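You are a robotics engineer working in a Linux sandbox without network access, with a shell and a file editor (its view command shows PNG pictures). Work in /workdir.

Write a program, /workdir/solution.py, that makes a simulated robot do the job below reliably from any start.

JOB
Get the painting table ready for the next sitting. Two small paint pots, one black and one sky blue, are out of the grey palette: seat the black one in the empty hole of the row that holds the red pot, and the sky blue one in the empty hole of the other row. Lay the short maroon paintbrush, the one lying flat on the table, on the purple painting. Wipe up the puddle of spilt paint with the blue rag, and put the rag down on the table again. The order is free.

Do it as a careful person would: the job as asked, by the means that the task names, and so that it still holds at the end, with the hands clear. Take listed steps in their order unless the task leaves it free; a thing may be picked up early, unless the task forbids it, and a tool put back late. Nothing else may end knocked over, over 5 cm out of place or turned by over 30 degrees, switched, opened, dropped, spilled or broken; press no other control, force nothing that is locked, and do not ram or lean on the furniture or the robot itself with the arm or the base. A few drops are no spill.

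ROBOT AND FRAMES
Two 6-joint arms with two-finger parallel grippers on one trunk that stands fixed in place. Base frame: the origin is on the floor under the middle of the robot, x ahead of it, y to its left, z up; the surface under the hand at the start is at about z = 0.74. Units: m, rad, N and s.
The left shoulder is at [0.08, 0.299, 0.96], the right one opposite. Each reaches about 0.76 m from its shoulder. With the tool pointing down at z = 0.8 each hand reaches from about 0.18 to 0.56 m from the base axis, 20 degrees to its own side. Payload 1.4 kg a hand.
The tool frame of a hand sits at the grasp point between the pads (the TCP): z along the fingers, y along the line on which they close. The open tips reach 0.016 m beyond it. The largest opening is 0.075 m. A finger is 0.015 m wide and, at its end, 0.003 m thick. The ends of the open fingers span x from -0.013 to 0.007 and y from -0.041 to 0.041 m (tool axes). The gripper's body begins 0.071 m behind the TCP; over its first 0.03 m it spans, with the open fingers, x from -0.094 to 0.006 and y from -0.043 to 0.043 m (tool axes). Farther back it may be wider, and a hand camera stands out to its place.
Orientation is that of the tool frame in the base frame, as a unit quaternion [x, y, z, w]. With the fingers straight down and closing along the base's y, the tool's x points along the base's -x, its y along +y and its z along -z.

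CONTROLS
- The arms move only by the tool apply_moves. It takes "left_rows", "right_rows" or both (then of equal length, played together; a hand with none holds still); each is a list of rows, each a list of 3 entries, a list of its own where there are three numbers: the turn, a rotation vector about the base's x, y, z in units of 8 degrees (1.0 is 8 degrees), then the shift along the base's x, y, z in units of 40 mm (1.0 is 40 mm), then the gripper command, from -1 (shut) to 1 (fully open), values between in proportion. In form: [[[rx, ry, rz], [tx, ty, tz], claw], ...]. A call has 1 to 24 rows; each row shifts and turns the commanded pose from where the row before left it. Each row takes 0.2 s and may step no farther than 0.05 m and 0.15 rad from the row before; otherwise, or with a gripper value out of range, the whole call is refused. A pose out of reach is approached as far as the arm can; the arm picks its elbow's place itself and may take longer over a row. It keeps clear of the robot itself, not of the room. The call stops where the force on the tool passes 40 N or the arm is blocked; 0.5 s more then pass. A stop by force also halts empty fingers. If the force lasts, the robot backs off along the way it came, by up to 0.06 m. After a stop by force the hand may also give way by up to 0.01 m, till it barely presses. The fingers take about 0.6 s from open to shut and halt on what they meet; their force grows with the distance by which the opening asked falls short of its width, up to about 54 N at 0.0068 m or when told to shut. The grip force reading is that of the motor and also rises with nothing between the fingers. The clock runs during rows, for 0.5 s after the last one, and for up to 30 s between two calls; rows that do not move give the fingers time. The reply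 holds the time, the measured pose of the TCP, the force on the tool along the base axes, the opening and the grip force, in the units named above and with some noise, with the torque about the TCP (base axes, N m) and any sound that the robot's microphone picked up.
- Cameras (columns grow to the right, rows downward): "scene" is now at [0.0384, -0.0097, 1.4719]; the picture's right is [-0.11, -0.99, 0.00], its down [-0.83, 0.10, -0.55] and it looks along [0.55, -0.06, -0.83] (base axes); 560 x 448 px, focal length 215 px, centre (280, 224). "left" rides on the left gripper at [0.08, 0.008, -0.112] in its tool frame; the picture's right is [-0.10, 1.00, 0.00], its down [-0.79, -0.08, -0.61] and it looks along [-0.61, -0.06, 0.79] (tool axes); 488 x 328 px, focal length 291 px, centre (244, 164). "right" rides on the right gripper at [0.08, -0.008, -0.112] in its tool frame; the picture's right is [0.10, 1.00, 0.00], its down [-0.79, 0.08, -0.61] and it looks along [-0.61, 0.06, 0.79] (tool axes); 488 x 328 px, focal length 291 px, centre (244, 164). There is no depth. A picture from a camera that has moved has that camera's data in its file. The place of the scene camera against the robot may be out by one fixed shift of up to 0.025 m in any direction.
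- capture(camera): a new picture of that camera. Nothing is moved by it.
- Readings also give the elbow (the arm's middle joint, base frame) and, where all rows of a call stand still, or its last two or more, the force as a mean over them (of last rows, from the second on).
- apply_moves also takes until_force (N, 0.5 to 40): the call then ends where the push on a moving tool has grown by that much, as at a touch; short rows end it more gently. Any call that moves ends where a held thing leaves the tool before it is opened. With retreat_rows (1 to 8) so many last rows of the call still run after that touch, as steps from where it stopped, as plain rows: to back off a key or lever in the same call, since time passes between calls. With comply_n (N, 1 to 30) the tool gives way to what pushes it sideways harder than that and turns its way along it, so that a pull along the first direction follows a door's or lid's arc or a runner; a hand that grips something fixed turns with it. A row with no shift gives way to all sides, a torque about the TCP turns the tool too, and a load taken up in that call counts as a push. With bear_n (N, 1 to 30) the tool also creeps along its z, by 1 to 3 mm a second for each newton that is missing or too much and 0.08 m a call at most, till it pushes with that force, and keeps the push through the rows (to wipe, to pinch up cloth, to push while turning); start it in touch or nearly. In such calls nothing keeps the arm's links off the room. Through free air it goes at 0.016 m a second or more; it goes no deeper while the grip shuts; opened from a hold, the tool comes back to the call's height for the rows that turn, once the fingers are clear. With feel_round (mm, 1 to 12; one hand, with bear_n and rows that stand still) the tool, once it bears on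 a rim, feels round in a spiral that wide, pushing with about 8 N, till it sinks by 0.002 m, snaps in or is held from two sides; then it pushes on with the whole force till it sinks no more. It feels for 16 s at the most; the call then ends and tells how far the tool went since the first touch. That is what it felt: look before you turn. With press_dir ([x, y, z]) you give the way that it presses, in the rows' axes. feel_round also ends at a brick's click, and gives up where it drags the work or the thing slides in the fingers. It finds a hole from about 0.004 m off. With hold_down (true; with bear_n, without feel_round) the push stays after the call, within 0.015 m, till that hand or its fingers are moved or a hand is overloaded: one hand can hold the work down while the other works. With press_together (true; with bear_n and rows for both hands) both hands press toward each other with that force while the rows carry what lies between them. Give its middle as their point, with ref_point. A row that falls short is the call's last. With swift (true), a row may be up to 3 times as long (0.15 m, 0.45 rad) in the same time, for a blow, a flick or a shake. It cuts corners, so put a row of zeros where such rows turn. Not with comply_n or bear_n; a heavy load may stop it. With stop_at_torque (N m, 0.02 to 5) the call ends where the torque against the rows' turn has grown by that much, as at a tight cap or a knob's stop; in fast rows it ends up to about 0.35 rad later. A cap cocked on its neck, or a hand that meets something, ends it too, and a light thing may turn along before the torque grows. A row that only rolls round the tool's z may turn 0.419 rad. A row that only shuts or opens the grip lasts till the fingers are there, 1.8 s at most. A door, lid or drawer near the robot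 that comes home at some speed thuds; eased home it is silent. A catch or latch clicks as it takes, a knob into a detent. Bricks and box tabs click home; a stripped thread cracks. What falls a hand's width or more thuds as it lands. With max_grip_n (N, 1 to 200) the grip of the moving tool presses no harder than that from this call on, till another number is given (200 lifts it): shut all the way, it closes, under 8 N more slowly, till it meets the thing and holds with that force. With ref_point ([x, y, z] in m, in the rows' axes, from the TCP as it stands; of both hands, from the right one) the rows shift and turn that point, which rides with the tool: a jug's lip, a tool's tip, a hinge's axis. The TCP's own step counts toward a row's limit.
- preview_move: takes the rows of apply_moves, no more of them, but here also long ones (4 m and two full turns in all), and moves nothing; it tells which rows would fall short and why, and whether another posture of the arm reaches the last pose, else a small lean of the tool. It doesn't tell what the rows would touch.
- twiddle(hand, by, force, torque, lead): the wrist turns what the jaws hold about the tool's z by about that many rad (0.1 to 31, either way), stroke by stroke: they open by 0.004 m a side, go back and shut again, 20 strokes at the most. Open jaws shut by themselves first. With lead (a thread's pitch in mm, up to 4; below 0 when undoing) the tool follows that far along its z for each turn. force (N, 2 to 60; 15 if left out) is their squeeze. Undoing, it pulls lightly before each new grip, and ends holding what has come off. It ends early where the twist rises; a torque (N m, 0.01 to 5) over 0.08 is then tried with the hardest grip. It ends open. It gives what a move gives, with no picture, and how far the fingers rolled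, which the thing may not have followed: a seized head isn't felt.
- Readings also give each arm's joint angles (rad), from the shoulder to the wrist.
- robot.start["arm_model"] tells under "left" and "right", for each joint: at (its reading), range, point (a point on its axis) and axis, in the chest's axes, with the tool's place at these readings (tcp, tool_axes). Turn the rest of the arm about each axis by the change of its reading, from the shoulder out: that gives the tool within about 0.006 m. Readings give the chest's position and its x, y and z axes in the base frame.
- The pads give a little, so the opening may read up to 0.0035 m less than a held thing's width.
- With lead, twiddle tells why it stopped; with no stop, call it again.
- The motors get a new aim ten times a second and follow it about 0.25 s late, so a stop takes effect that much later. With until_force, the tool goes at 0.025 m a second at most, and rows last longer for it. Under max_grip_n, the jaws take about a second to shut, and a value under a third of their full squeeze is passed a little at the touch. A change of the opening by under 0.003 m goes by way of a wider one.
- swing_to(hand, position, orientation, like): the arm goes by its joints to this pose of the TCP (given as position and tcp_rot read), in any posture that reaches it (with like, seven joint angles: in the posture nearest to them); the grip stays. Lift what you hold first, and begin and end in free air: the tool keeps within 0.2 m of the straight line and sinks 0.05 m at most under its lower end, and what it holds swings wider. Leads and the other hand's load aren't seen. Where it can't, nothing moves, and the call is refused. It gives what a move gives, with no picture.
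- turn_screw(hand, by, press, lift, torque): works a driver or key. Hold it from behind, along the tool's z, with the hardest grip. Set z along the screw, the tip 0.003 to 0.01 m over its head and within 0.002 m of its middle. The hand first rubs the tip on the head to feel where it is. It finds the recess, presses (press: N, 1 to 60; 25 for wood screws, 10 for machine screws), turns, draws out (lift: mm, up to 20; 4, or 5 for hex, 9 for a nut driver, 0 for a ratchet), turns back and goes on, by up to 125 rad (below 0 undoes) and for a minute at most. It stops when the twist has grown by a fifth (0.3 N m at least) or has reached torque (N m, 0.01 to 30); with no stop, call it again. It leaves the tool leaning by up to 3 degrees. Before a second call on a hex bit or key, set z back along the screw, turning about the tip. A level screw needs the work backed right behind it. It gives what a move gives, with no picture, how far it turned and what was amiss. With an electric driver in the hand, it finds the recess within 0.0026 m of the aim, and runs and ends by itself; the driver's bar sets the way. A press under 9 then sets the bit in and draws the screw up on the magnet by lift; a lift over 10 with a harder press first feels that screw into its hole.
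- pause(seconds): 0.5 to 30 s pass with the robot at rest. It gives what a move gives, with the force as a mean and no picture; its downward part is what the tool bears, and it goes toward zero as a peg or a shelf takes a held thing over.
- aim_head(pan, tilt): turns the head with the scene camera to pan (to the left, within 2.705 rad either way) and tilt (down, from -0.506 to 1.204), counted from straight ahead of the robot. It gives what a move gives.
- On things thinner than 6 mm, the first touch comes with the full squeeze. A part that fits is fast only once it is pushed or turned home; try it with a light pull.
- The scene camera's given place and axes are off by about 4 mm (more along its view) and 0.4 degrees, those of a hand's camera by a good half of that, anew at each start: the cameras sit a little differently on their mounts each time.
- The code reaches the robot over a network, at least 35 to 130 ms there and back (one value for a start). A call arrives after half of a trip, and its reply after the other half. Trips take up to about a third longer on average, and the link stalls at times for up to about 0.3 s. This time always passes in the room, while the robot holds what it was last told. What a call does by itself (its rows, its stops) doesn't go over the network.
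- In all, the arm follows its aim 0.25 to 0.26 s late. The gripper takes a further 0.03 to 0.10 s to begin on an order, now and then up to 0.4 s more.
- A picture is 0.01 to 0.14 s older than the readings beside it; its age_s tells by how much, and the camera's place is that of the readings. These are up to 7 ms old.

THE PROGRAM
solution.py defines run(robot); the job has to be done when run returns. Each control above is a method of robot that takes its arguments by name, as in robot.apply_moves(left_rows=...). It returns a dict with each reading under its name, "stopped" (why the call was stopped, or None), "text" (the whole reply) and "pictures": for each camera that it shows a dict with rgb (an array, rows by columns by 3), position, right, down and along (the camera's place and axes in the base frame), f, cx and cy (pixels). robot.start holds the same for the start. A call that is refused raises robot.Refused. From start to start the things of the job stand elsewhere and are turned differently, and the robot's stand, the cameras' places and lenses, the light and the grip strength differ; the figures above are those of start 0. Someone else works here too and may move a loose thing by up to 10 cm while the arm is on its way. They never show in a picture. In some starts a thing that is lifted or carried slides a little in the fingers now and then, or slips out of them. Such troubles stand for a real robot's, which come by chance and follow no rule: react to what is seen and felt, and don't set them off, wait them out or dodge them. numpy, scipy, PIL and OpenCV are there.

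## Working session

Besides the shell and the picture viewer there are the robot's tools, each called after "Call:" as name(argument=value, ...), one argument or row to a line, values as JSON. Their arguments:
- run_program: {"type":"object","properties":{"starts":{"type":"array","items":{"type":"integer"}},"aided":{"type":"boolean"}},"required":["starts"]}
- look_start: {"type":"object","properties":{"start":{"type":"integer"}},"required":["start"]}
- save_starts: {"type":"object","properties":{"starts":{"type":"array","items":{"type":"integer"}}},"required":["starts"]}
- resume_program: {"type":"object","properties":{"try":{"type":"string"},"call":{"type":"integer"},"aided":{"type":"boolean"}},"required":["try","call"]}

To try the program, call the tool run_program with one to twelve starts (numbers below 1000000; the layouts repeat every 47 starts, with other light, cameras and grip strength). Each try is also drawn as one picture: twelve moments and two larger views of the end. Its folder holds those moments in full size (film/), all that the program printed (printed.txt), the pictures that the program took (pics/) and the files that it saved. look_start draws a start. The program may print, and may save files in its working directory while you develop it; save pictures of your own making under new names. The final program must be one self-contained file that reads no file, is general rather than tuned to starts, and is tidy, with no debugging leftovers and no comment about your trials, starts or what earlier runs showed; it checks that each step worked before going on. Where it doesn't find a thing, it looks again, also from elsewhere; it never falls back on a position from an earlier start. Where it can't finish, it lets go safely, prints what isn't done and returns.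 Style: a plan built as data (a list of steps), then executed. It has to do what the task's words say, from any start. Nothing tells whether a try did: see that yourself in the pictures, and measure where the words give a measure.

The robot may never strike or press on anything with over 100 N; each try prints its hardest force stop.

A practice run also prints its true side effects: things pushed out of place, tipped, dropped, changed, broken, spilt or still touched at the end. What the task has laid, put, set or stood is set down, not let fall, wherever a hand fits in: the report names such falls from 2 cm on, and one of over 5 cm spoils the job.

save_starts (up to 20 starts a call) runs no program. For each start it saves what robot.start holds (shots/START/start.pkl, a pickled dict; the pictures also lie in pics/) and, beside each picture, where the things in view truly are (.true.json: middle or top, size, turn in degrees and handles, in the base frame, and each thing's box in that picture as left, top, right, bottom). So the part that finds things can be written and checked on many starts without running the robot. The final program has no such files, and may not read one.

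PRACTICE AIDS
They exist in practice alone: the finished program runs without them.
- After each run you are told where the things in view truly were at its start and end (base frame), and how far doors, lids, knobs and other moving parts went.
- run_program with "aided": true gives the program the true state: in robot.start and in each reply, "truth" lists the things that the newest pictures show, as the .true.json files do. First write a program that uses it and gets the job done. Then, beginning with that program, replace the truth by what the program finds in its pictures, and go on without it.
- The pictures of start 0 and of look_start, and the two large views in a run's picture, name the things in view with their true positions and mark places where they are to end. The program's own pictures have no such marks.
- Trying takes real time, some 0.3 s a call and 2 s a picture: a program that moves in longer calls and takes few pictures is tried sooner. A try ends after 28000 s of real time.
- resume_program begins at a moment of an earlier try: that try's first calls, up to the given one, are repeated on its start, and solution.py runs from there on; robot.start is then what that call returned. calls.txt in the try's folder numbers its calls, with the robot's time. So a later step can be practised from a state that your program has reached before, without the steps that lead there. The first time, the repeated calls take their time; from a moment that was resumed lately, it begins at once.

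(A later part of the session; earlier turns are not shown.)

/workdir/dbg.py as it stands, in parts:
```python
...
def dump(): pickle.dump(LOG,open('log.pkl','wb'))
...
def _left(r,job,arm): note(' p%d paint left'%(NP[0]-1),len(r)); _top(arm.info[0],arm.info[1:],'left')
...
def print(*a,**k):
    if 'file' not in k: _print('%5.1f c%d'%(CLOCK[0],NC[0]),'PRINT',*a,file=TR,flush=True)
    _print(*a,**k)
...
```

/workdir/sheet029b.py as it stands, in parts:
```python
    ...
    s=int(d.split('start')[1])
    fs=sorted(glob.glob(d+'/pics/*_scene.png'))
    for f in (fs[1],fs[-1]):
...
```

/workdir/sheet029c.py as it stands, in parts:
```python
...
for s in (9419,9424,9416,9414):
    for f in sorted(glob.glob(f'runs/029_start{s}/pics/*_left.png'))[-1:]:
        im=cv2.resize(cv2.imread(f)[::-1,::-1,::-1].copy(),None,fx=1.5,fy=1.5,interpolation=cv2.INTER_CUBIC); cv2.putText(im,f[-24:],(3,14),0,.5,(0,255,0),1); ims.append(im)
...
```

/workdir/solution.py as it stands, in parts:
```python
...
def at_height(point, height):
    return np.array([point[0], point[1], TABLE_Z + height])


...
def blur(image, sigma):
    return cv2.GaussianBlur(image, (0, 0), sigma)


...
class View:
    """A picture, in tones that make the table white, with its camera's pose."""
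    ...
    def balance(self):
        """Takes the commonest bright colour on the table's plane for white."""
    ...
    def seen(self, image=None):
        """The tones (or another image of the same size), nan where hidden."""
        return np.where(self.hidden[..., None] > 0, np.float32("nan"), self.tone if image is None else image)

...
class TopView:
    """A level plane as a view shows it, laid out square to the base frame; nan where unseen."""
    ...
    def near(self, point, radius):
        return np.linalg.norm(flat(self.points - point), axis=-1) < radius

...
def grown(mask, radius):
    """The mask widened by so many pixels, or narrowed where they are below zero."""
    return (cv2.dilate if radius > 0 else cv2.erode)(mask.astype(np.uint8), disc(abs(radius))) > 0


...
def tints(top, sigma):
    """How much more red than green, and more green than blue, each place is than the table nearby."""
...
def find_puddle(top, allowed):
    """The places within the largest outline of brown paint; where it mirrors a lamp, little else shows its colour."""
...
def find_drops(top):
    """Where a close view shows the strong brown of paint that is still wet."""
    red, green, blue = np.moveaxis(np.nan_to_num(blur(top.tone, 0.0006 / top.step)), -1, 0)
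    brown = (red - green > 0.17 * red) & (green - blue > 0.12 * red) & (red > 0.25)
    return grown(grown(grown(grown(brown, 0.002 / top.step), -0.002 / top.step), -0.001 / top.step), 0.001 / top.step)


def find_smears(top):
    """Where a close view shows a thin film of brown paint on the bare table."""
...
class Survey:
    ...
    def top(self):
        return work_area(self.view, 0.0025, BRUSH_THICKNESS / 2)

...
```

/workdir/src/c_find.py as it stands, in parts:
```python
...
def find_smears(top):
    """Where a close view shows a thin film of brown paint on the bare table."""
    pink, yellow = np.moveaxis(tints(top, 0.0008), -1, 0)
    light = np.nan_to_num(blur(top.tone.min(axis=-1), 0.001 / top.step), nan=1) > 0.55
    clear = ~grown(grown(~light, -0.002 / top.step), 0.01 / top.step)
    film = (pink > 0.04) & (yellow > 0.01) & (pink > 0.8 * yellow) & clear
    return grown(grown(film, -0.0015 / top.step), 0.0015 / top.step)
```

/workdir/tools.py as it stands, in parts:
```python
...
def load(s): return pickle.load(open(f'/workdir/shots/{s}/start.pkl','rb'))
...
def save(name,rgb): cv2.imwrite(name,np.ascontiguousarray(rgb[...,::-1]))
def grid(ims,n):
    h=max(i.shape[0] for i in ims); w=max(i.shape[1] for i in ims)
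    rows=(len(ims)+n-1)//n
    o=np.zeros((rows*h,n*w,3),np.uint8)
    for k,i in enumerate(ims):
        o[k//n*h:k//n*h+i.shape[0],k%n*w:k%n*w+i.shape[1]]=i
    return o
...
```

```bash
cd /workdir; cat > resid.py <<'E'
import glob,json,sys,numpy as np,cv2
import solution as S
from tools import save,grid
def pic(f):
    p=json.load(open(f[:-4]+'.json')); p['rgb']=cv2.imread(f)[...,::-1].copy(); return p
def view(f):
    v=S.View(pic(f)); v.balance(); return v
ims=[]
for d in sorted(glob.glob(f'runs/{sys.argv[1]}_start*')):
    s=int(d.split('start')[1])
    sc=S.TopView(view(sorted(glob.glob(d+'/pics/*_scene.png'))[1]),(0.42,0.3),0.3,0.002)
    pud=S.find_puddle(sc,np.ones(sc.seen.shape,bool))
    mid=S.at_height(pud.mean(axis=0),0)
    fs=sorted(glob.glob(d+'/pics/*_left.png')+glob.glob(d+'/pics/*_right.png'))[-2:]
    a,b=[S.TopView(view(f),mid,0.16,0.001) for f in fs]
    ok=S.grown(np.nan_to_num(a.tone).max(-1)>0.3,3); ok=S.grown(ok,-8)
    b.tone=np.where(ok[...,None],a.tone,b.tone)
    dr=S.find_drops(b)&b.near(mid,.13); sm=S.find_smears(b)&b.near(mid,.13)
    pink,yel=np.moveaxis(S.tints(b,0.0008),-1,0)
    fine=(pink>0.025)&(yel>0.0)&(pink>0.8*yel)&b.near(mid,.13)&(np.nan_to_num(b.tone).min(-1)>0.5)
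    print(s,'puddle',len(pud)*4,'drops',dr.sum(),'smears',sm.sum(),'fine',fine.sum())
    im=np.clip(np.nan_to_num(b.tone)*200,0,255).astype(np.uint8); im2=im.copy(); im2[fine]=(0,255,0); im2[sm]=(0,0,255); im2[dr]=(255,0,0)
    cv2.putText(im,str(s),(3,14),0,.5,(0,120,0),1); ims+= [im,im2]
save('resid_a.png',grid(ims[:12],4)); save('resid_b.png',grid(ims[12:] or ims,4))
E
python3 resid.py 029
```

```text
9400 puddle 9920 drops 0 smears 0 fine 65
9414 puddle 10048 drops 0 smears 34 fine 133
9416 puddle 10308 drops 0 smears 17 fine 246
9417 puddle 10176 drops 0 smears 2 fine 55
9419 puddle 9960 drops 0 smears 41 fine 623
9424 puddle 10024 drops 21 smears 6 fine 256
9426 puddle 10032 drops 0 smears 0 fine 227
9427 puddle 10160 drops 0 smears 0 fine 134
9437 puddle 9964 drops 0 smears 46 fine 273
9441 puddle 10256 drops 0 smears 27 fine 103
9444 puddle 9836 drops 0 smears 24 fine 127
9445 puddle 8596 drops 0 smears 0 fine 31
```

View /workdir/resid_a.png

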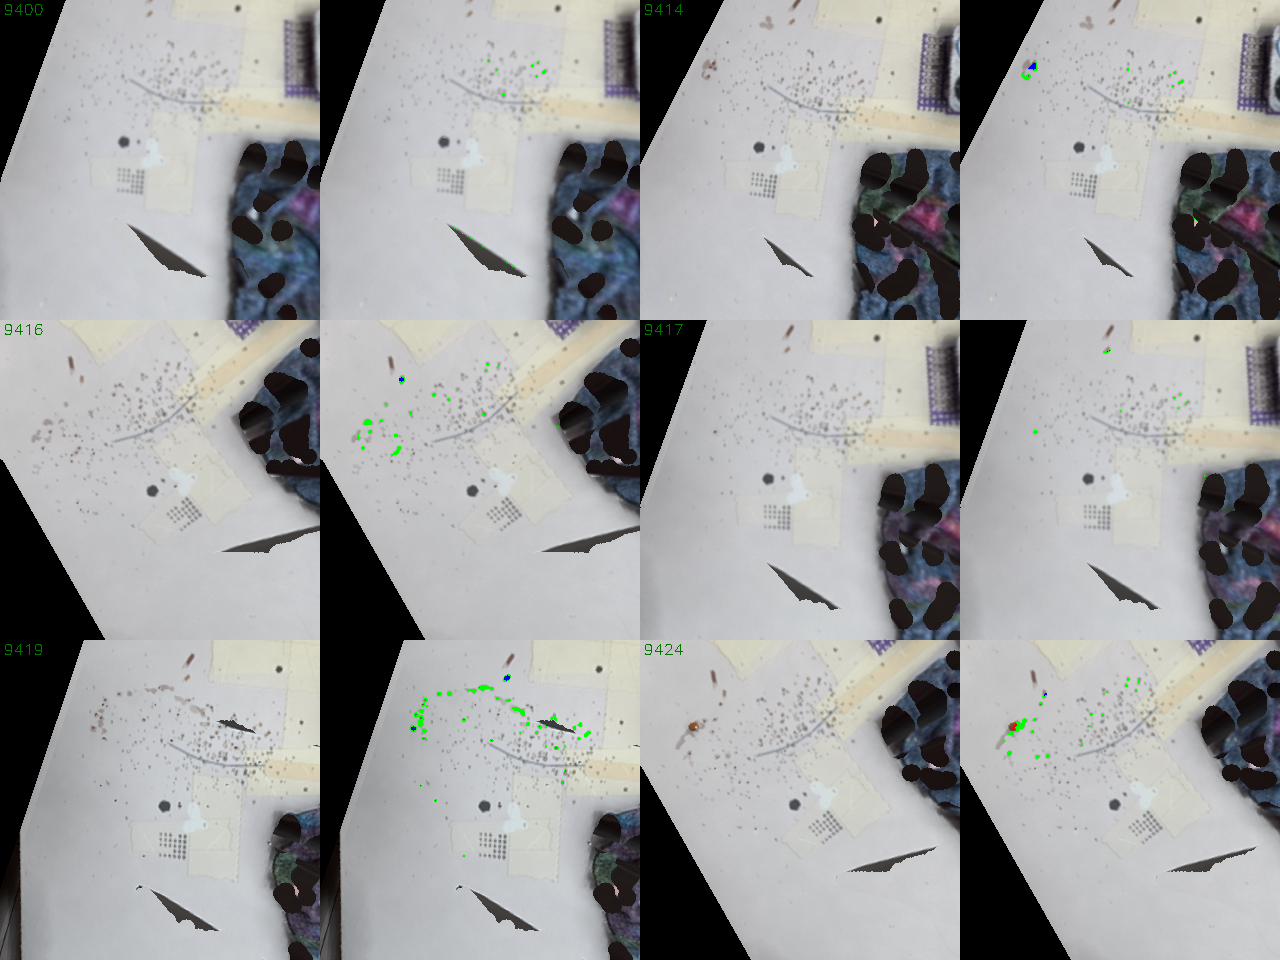

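View /workdir/resid_b.png

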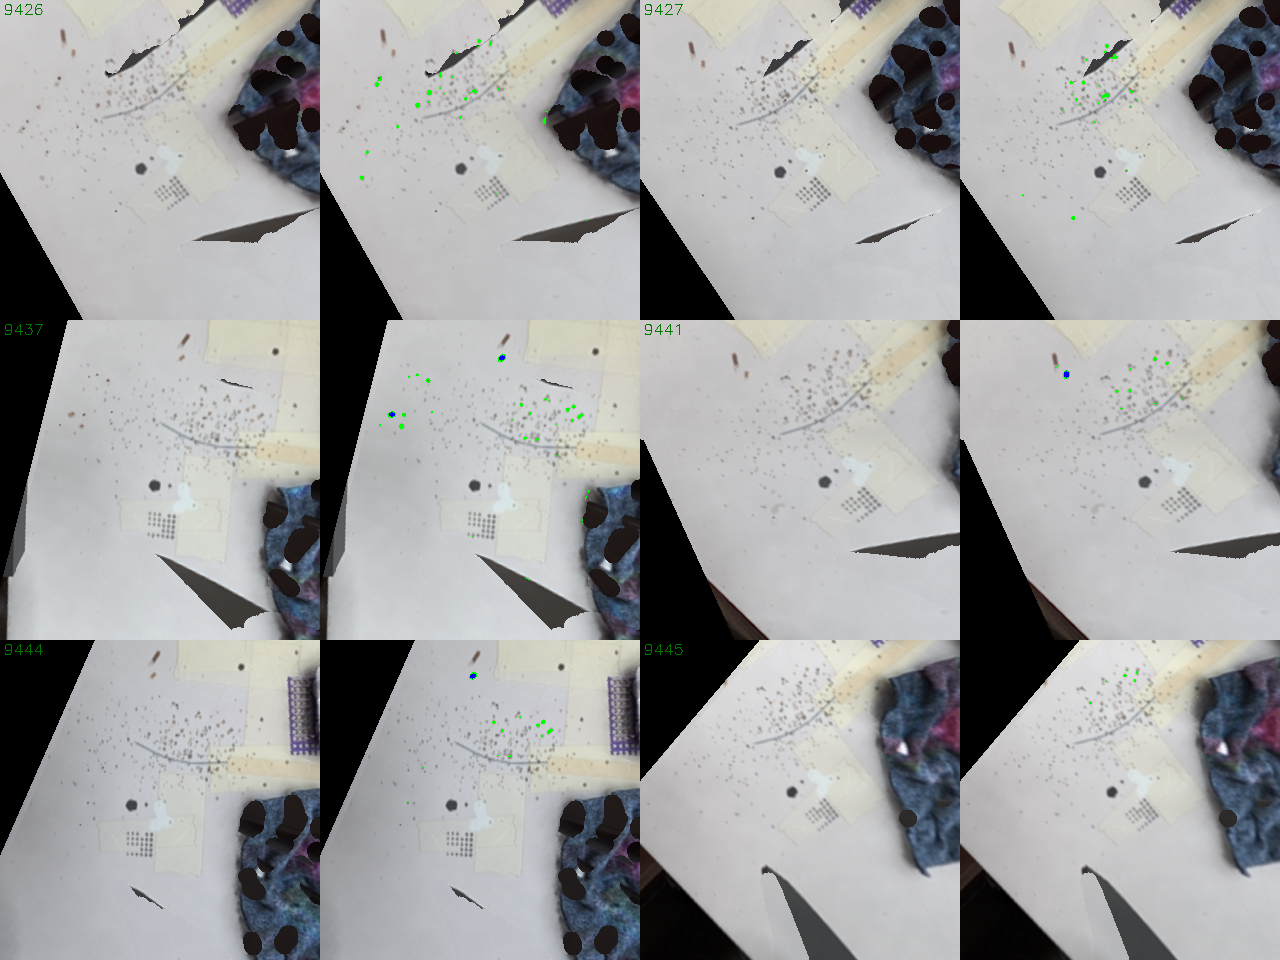

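```bash
cd /workdir; for r in 026 028 027; do echo run $r; python3 resid.py $r 2>&1 | tail -12; done; cat mk.sh; grep -n "def stroke" -A22 solution.py; grep -n "def ease" -A14 solution.py
```

```text
run 026
237 puddle 10140 drops 0 smears 0 fine 48
238 puddle 10340 drops 0 smears 65 fine 424
246 puddle 8024 drops 0 smears 76 fine 442
265 puddle 10300 drops 0 smears 11 fine 148
267 puddle 9968 drops 0 smears 0 fine 139
269 puddle 10296 drops 0 smears 0 fine 93
270 puddle 10240 drops 0 smears 57 fine 457
271 puddle 10124 drops 0 smears 0 fine 53
274 puddle 10208 drops 0 smears 0 fine 379
275 puddle 10164 drops 0 smears 0 fine 347
276 puddle 10016 drops 0 smears 22 fine 94
281 puddle 10216 drops 0 smears 0 fine 29
run 028
376951 puddle 6912 drops 0 smears 27 fine 150
47001 puddle 9756 drops 0 smears 24 fine 168
470042 puddle 9904 drops 0 smears 17 fine 348
556787 puddle 10320 drops 0 smears 0 fine 101
654159 puddle 10140 drops 0 smears 8 fine 129
684704 puddle 10092 drops 0 smears 0 fine 89
724985 puddle 10004 drops 0 smears 0 fine 98
778820 puddle 10212 drops 0 smears 1 fine 168
834820 puddle 10268 drops 0 smears 24 fine 106
883388 puddle 9960 drops 0 smears 0 fine 90
940031 puddle 10192 drops 0 smears 0 fine 70
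989230 puddle 10256 drops 0 smears 0 fine 128
run 027
286 puddle 9948 drops 0 smears 0 fine 85
287 puddle 10228 drops 0 smears 0 fine 56
289 puddle 10228 drops 0 smears 0 fine 31
291 puddle 9720 drops 0 smears 0 fine 161
292 puddle 9928 drops 0 smears 0 fine 404
294 puddle 9928 drops 0 smears 0 fine 72
303 puddle 9980 drops 0 smears 0 fine 101
310 puddle 10296 drops 0 smears 0 fine 73
320 puddle 10012 drops 0 smears 0 fine 67
321 puddle 10344 drops 0 smears 0 fine 71
323 puddle 10008 drops 0 smears 72 fine 290
324 puddle 9924 drops 0 smears 0 fine 27
#!/bin/sh
cd /workdir
if [ $# = 0 ]; then cat src/*.py | grep -v '# dbg$' > solution.py; else cat src/*.py "$@" > solution.py; fi
python -m py_compile solution.py
951:    def stroke(self, corners, speed=0.018):
952-        """Moves at an even speed from corner to corner."""
953-        start, axes = self.aim
954-        legs = [np.linspace(a, b, math.ceil(length(b - a) / speed) + 1)[1:] for a, b in zip([start, *corners], corners)]
955-        self.play([(position, axes) for position in np.concatenate(legs)])
956-
957-    def settle(self, position, tolerance=0.0012, rounds=4):
958-        """Corrects the aim till the readings are at the position; friction leaves the least error from above."""
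959-        for gain in (1.0, 0.8, 0.8, 0.8)[:rounds]:
960-            error = position - self.position
961-            if length(flat(error)) < tolerance and abs(error[2]) < 1.5 * tolerance:
962-                break
963-            lead = self.aim[0] - self.position - (1 - gain) * error
964-            self.glide(position + lead.clip(-self.slack, self.slack), 2 * GENTLE)
965-
966-    def touch_down(self, position, past=0.015):
967-        """Comes down in small steps toward and at most so far past a position, till the hand stops following."""
968-        heights, free = [self.position[2]], np.clip(self.support, 0, 6)
969-        while self.position[2] > position[2] - past:
970-            self.glide(self.aim[0] + 0.5 * flat(position - self.position).clip(-0.002, 0.002) - 0.003 * UP, GENTLE)
971-            heights.append(self.position[2])
972-            stalled = len(heights) > 2 and heights[-3] - heights[-1] < 0.0018
973-            lead = min(heights[-1], position[2] + 0.005) - self.aim[0][2]
977:    def ease(self):
978-        """Takes most of the pressure off what the hand has come down on."""
979-        self.glide(flat(self.aim[0]) + max(self.position[2] - 0.3 * self.slack, self.aim[0][2]) * UP, 2 * GENTLE)
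980-
981-    def rise(self, distance):
982-        """Lifts the hand from where it has got to."""
983-        height = self.position[2] + distance
984-        self.glide(flat(self.aim[0]) + height * UP)
985-        if self.position[2] < height - 0.005:
986-            self.glide(self.aim[0] + (height - self.position[2]) * UP)
987-
988-    def set_fingers(self, opening):
989-        self.claw = float(np.clip(2 * opening / MAX_OPENING - 1, -1, 1))
990-
991-    def grip(self, opening, force=200):
```

```bash
cd /workdir; cat > resid2.py <<'E'
import glob,json,sys,numpy as np,cv2,pickle
import solution as S
from tools import save,grid
def pic(f):
    p=json.load(open(f[:-4]+'.json')); p['rgb']=cv2.imread(f)[...,::-1].copy(); return p
def view(f):
    v=S.View(pic(f)); v.balance(); return v
out=[]
for r in ('020','026','027','028','029'):
  for d in sorted(glob.glob(f'runs/{r}_start*')):
    s=int(d.split('start')[1].split('_')[0])
    try:
        sc=S.TopView(view(sorted(glob.glob(d+'/pics/*_scene.png'))[1]),(0.42,0.3),0.3,0.002)
        pud=S.find_puddle(sc,np.ones(sc.seen.shape,bool)); mid=S.at_height(pud.mean(axis=0),0)
    except Exception as e: print(d,e); continue
    fs=sorted(glob.glob(d+'/pics/*_left.png')+glob.glob(d+'/pics/*_right.png'))
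    # pairs of looks from one place at the end
    pairs=[]
    for f,g in zip(fs,fs[1:]):
        a,b=json.load(open(f[:-4]+'.json')),json.load(open(g[:-4]+'.json'))
        na,nb=int(f.split('/')[-1][:3]),int(g.split('/')[-1][:3])
        if nb-na==2 and np.linalg.norm(np.subtract(a['position'],b['position']))<0.004 and a['position'][2]>1.0 and np.linalg.norm(np.subtract(a['position'][:2],mid[:2]))<0.25: pairs.append((f,g))
    for k,pr in enumerate(pairs):
        a,b=[S.TopView(view(f),mid,0.17,0.001) for f in pr]
        dark=S.grown(S.grown(np.nan_to_num(a.tone).max(-1)<0.3,-3),9)
        b.tone=np.where(~dark[...,None],a.tone,b.tone)
        out.append((f'{r} {s} {k+1}/{len(pairs)}',mid,b))
pickle.dump(out,open('/tmp/resid.pkl','wb')); print(len(out))
E
python3 resid2.py
cat > resid3.py <<'E'
import pickle,numpy as np,cv2
import solution as S
from tools import save,grid
L=pickle.load(open('/tmp/resid.pkl','rb'))
def sm(top,p0,y0,op):
    pink, yellow = np.moveaxis(S.tints(top, 0.0008), -1, 0)
    light = np.nan_to_num(S.blur(top.tone.min(axis=-1), 0.001 / top.step), nan=1) > 0.55
    clear = ~S.grown(S.grown(~light, -0.002 / top.step), 0.01 / top.step)
    film = (pink > p0) & (yellow > y0) & (pink > 0.8 * yellow) & clear
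    return S.grown(S.grown(film, -op / top.step), op / top.step)
rows=[]
for n,mid,b in L:
    z=b.near(mid,.16)
    v=[int((sm(b,*a)&z).sum()) for a in ((.04,.01,.0015),(.03,.005,.0015),(.025,0,.0015),(.025,0,.002),(.02,0,.002))]
    rows.append((v[2],n,v,int((S.find_drops(b)&z).sum()),b,sm(b,.025,0,.0015)&z))
rows.sort(key=lambda r:-r[0])
ims=[]
for r in rows:
    print(r[1],r[2],r[3])
    im=np.clip(np.nan_to_num(r[4].tone)*200,0,255).astype(np.uint8)
    im[S.grown(r[5],3)&~S.grown(r[5],2)]=(0,200,0); cv2.putText(im,f'{r[1]} {r[0]}',(3,14),0,.5,(255,0,0),1); ims.append(im)
save('resid_a.png',grid(ims[:16],4)); save('resid_b.png',grid(ims[16:32],4))
E
python3 resid3.py
```

```text
69
027 292 1/2 [135, 237, 6396, 6396, 7113] 0
020 110 1/2 [337, 510, 644, 644, 746] 0
027 323 1/1 [174, 333, 545, 545, 698] 208
026 276 1/2 [281, 406, 531, 531, 661] 168
026 267 1/2 [167, 357, 478, 478, 619] 10
020 150 1/1 [83, 138, 398, 398, 614] 0
026 238 1/1 [102, 219, 326, 326, 451] 21
029 9427 1/2 [104, 257, 325, 325, 433] 111
029 9414 1/1 [145, 248, 316, 316, 391] 0
020 182 1/1 [152, 264, 314, 314, 389] 0
028 556787 1/2 [173, 251, 306, 306, 363] 0
027 291 1/2 [106, 224, 292, 292, 374] 1
029 9419 1/1 [102, 201, 279, 279, 407] 0
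027 321 1/2 [70, 143, 257, 257, 382] 148
026 270 1/1 [111, 200, 256, 256, 336] 0
028 989230 1/2 [56, 179, 251, 251, 361] 18
028 778820 1/1 [142, 176, 223, 223, 296] 0
020 184 1/1 [65, 160, 209, 209, 313] 0
020 121 1/1 [88, 159, 196, 196, 248] 0
029 9416 1/1 [65, 162, 192, 192, 253] 0
028 470042 1/1 [85, 131, 179, 179, 254] 0
029 9441 1/1 [83, 139, 174, 174, 221] 273
029 9426 1/1 [76, 102, 169, 169, 219] 0
029 9437 1/1 [102, 151, 169, 169, 225] 0
026 246 1/1 [81, 120, 168, 168, 266] 0
027 287 1/2 [42, 81, 164, 164, 239] 0
028 654159 1/1 [82, 103, 132, 132, 160] 0
028 724985 1/1 [47, 88, 132, 132, 161] 0
020 110 2/2 [80, 92, 129, 129, 169] 0
029 9444 1/1 [73, 111, 129, 129, 148] 0
026 276 2/2 [84, 112, 128, 128, 171] 121
029 9417 1/1 [71, 103, 128, 128, 147] 0
020 127 1/1 [73, 108, 127, 127, 141] 0
027 303 1/2 [66, 98, 125, 125, 138] 0
027 289 1/2 [61, 79, 122, 122, 161] 0
027 310 1/1 [66, 100, 122, 122, 141] 0
027 303 2/2 [54, 94, 119, 119, 138] 0
027 324 2/2 [67, 89, 118, 118, 140] 0
026 281 1/1 [49, 85, 117, 117, 133] 0
027 324 1/2 [61, 95, 117, 117, 145] 0
020 178 1/1 [65, 104, 114, 114, 147] 0
029 9427 2/2 [75, 102, 114, 114, 168] 0
027 294 1/1 [27, 84, 106, 106, 126] 0
026 271 1/1 [67, 85, 104, 104, 140] 0
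027 292 2/2 [48, 68, 103, 103, 128] 0
029 9424 1/1 [69, 90, 103, 103, 154] 41
027 321 2/2 [59, 88, 102, 102, 128] 0
020 183 1/1 [27, 48, 97, 97, 141] 0
027 287 2/2 [51, 68, 96, 96, 103] 0
027 289 2/2 [54, 83, 94, 94, 111] 0
026 237 1/1 [65, 86, 93, 93, 114] 0
028 376951 1/1 [27, 53, 75, 75, 86] 0
020 115 1/1 [35, 48, 67, 67, 85] 0
027 291 2/2 [32, 42, 63, 63, 118] 0
028 989230 2/2 [37, 46, 59, 59, 74] 0
028 883388 1/1 [25, 35, 52, 52, 65] 0
029 9400 1/1 [17, 36, 52, 52, 70] 0
020 99 1/1 [29, 37, 46, 46, 81] 0
028 684704 1/1 [33, 38, 45, 45, 56] 0
028 940031 1/1 [24, 41, 45, 45, 101] 0
027 286 1/2 [0, 32, 44, 44, 65] 0
026 275 1/1 [27, 32, 42, 42, 82] 19
027 320 1/2 [17, 27, 41, 41, 47] 0
027 286 2/2 [22, 32, 40, 40, 91] 0
027 320 2/2 [22, 32, 36, 36, 48] 0
020 125 1/1 [1, 7, 7, 7, 12] 0
026 267 2/2 [0, 0, 0, 0, 0] 0
028 556787 2/2 [0, 0, 0, 0, 0] 0
029 9445 1/1 [0, 0, 0, 0, 0] 0
```

View /workdir/resid_a.png

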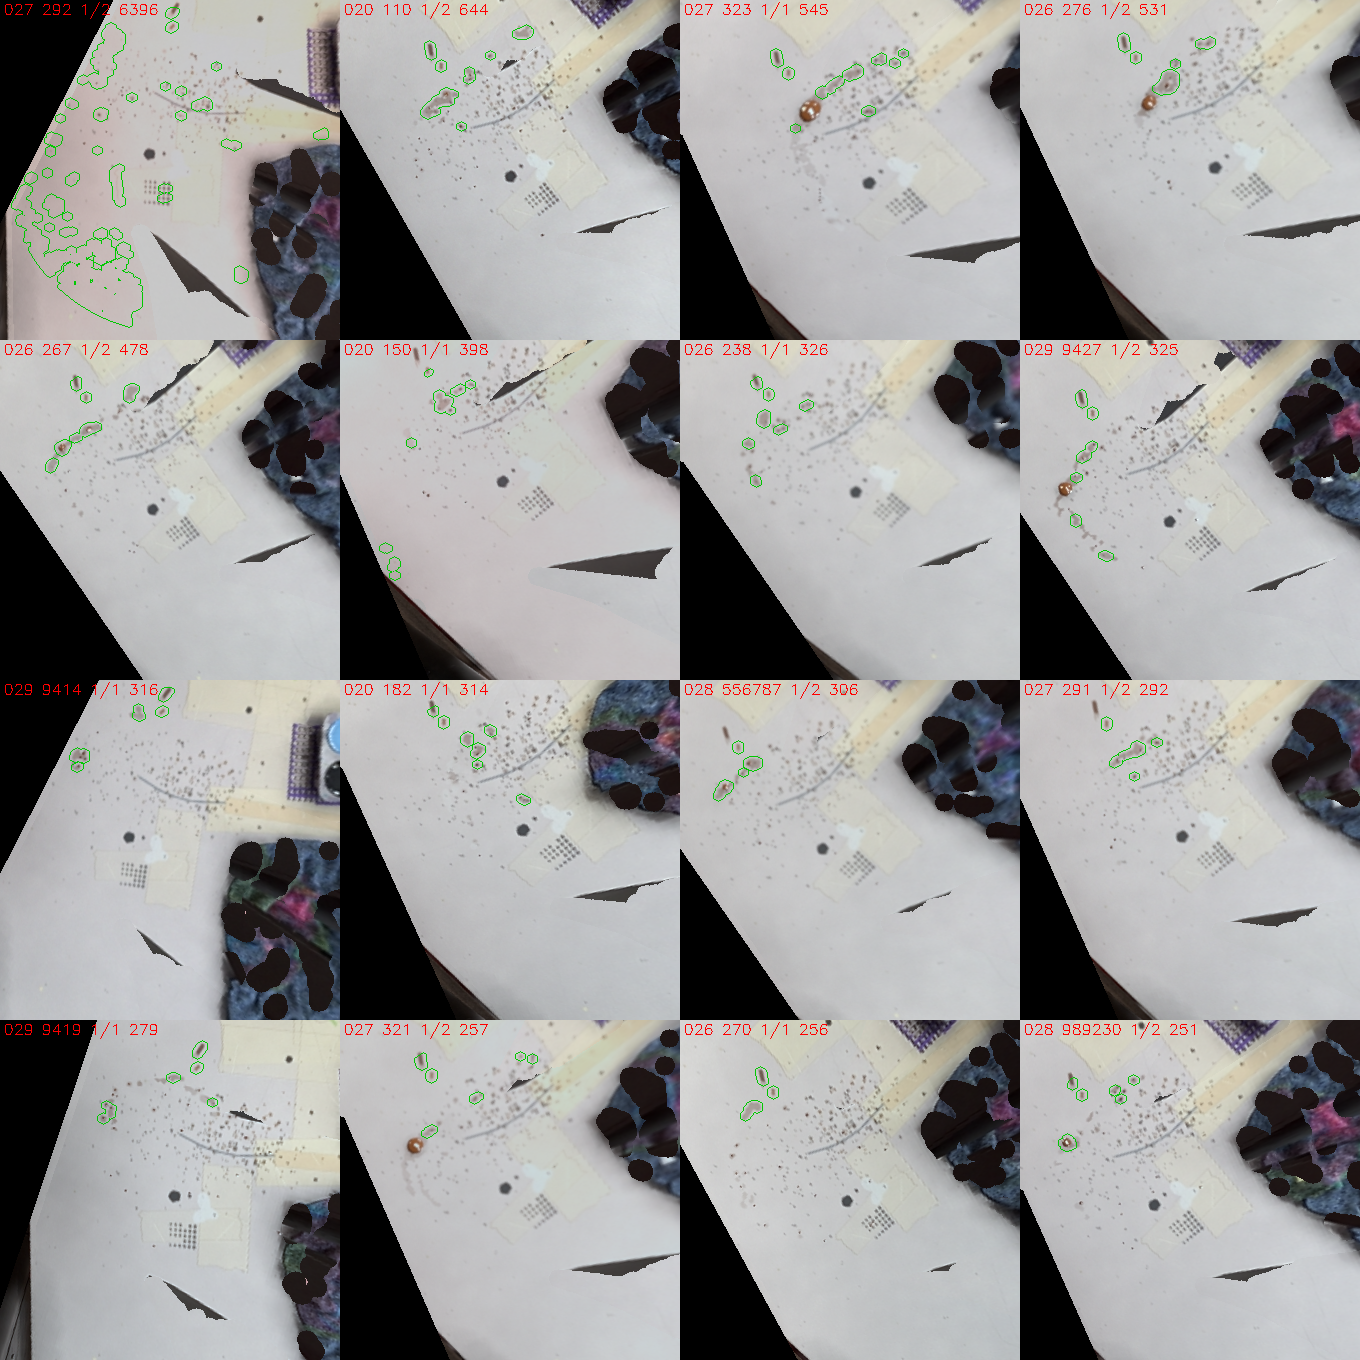

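View /workdir/resid_b.png

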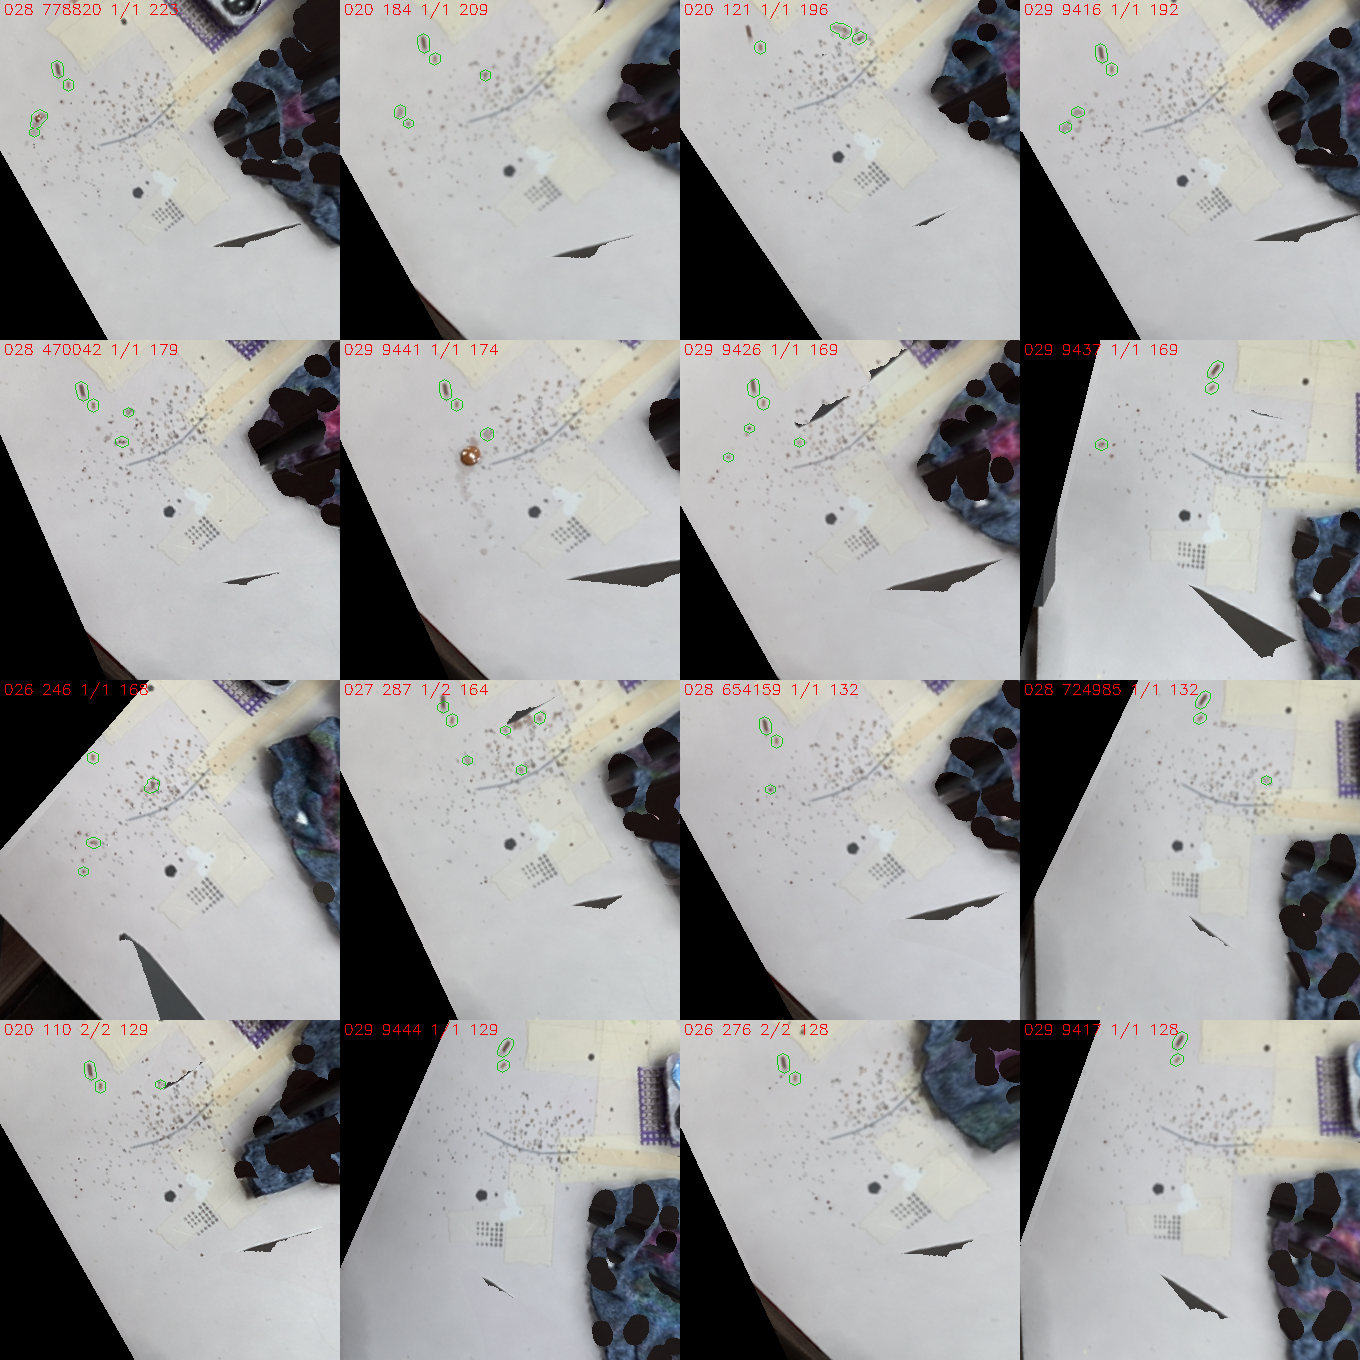

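```bash
cd /workdir; sed -i 's/film = (pink > 0.04) & (yellow > 0.01) &/film = (pink > 0.03) \& (yellow > 0.005) \&/' src/c_find.py; ./mk.sh; diff solution.py final_v1.py; md5sum solution.py; python3 -c "
print([47*300+k for k in (3,35,14,19,41,30,9,43,11,24,40,6)])"; ls runs | grep -c . ; ls runs | grep -E 'start141[0-9][0-9]' 
```

```text
677c677
<     film = (pink > 0.03) & (yellow > 0.005) & (pink > 0.8 * yellow) & clear
---
>     film = (pink > 0.04) & (yellow > 0.01) & (pink > 0.8 * yellow) & clear
cc985e89c2701459682e227c241e7512  solution.py
[14103, 14135, 14114, 14119, 14141, 14130, 14109, 14143, 14111, 14124, 14140, 14106]
122
```

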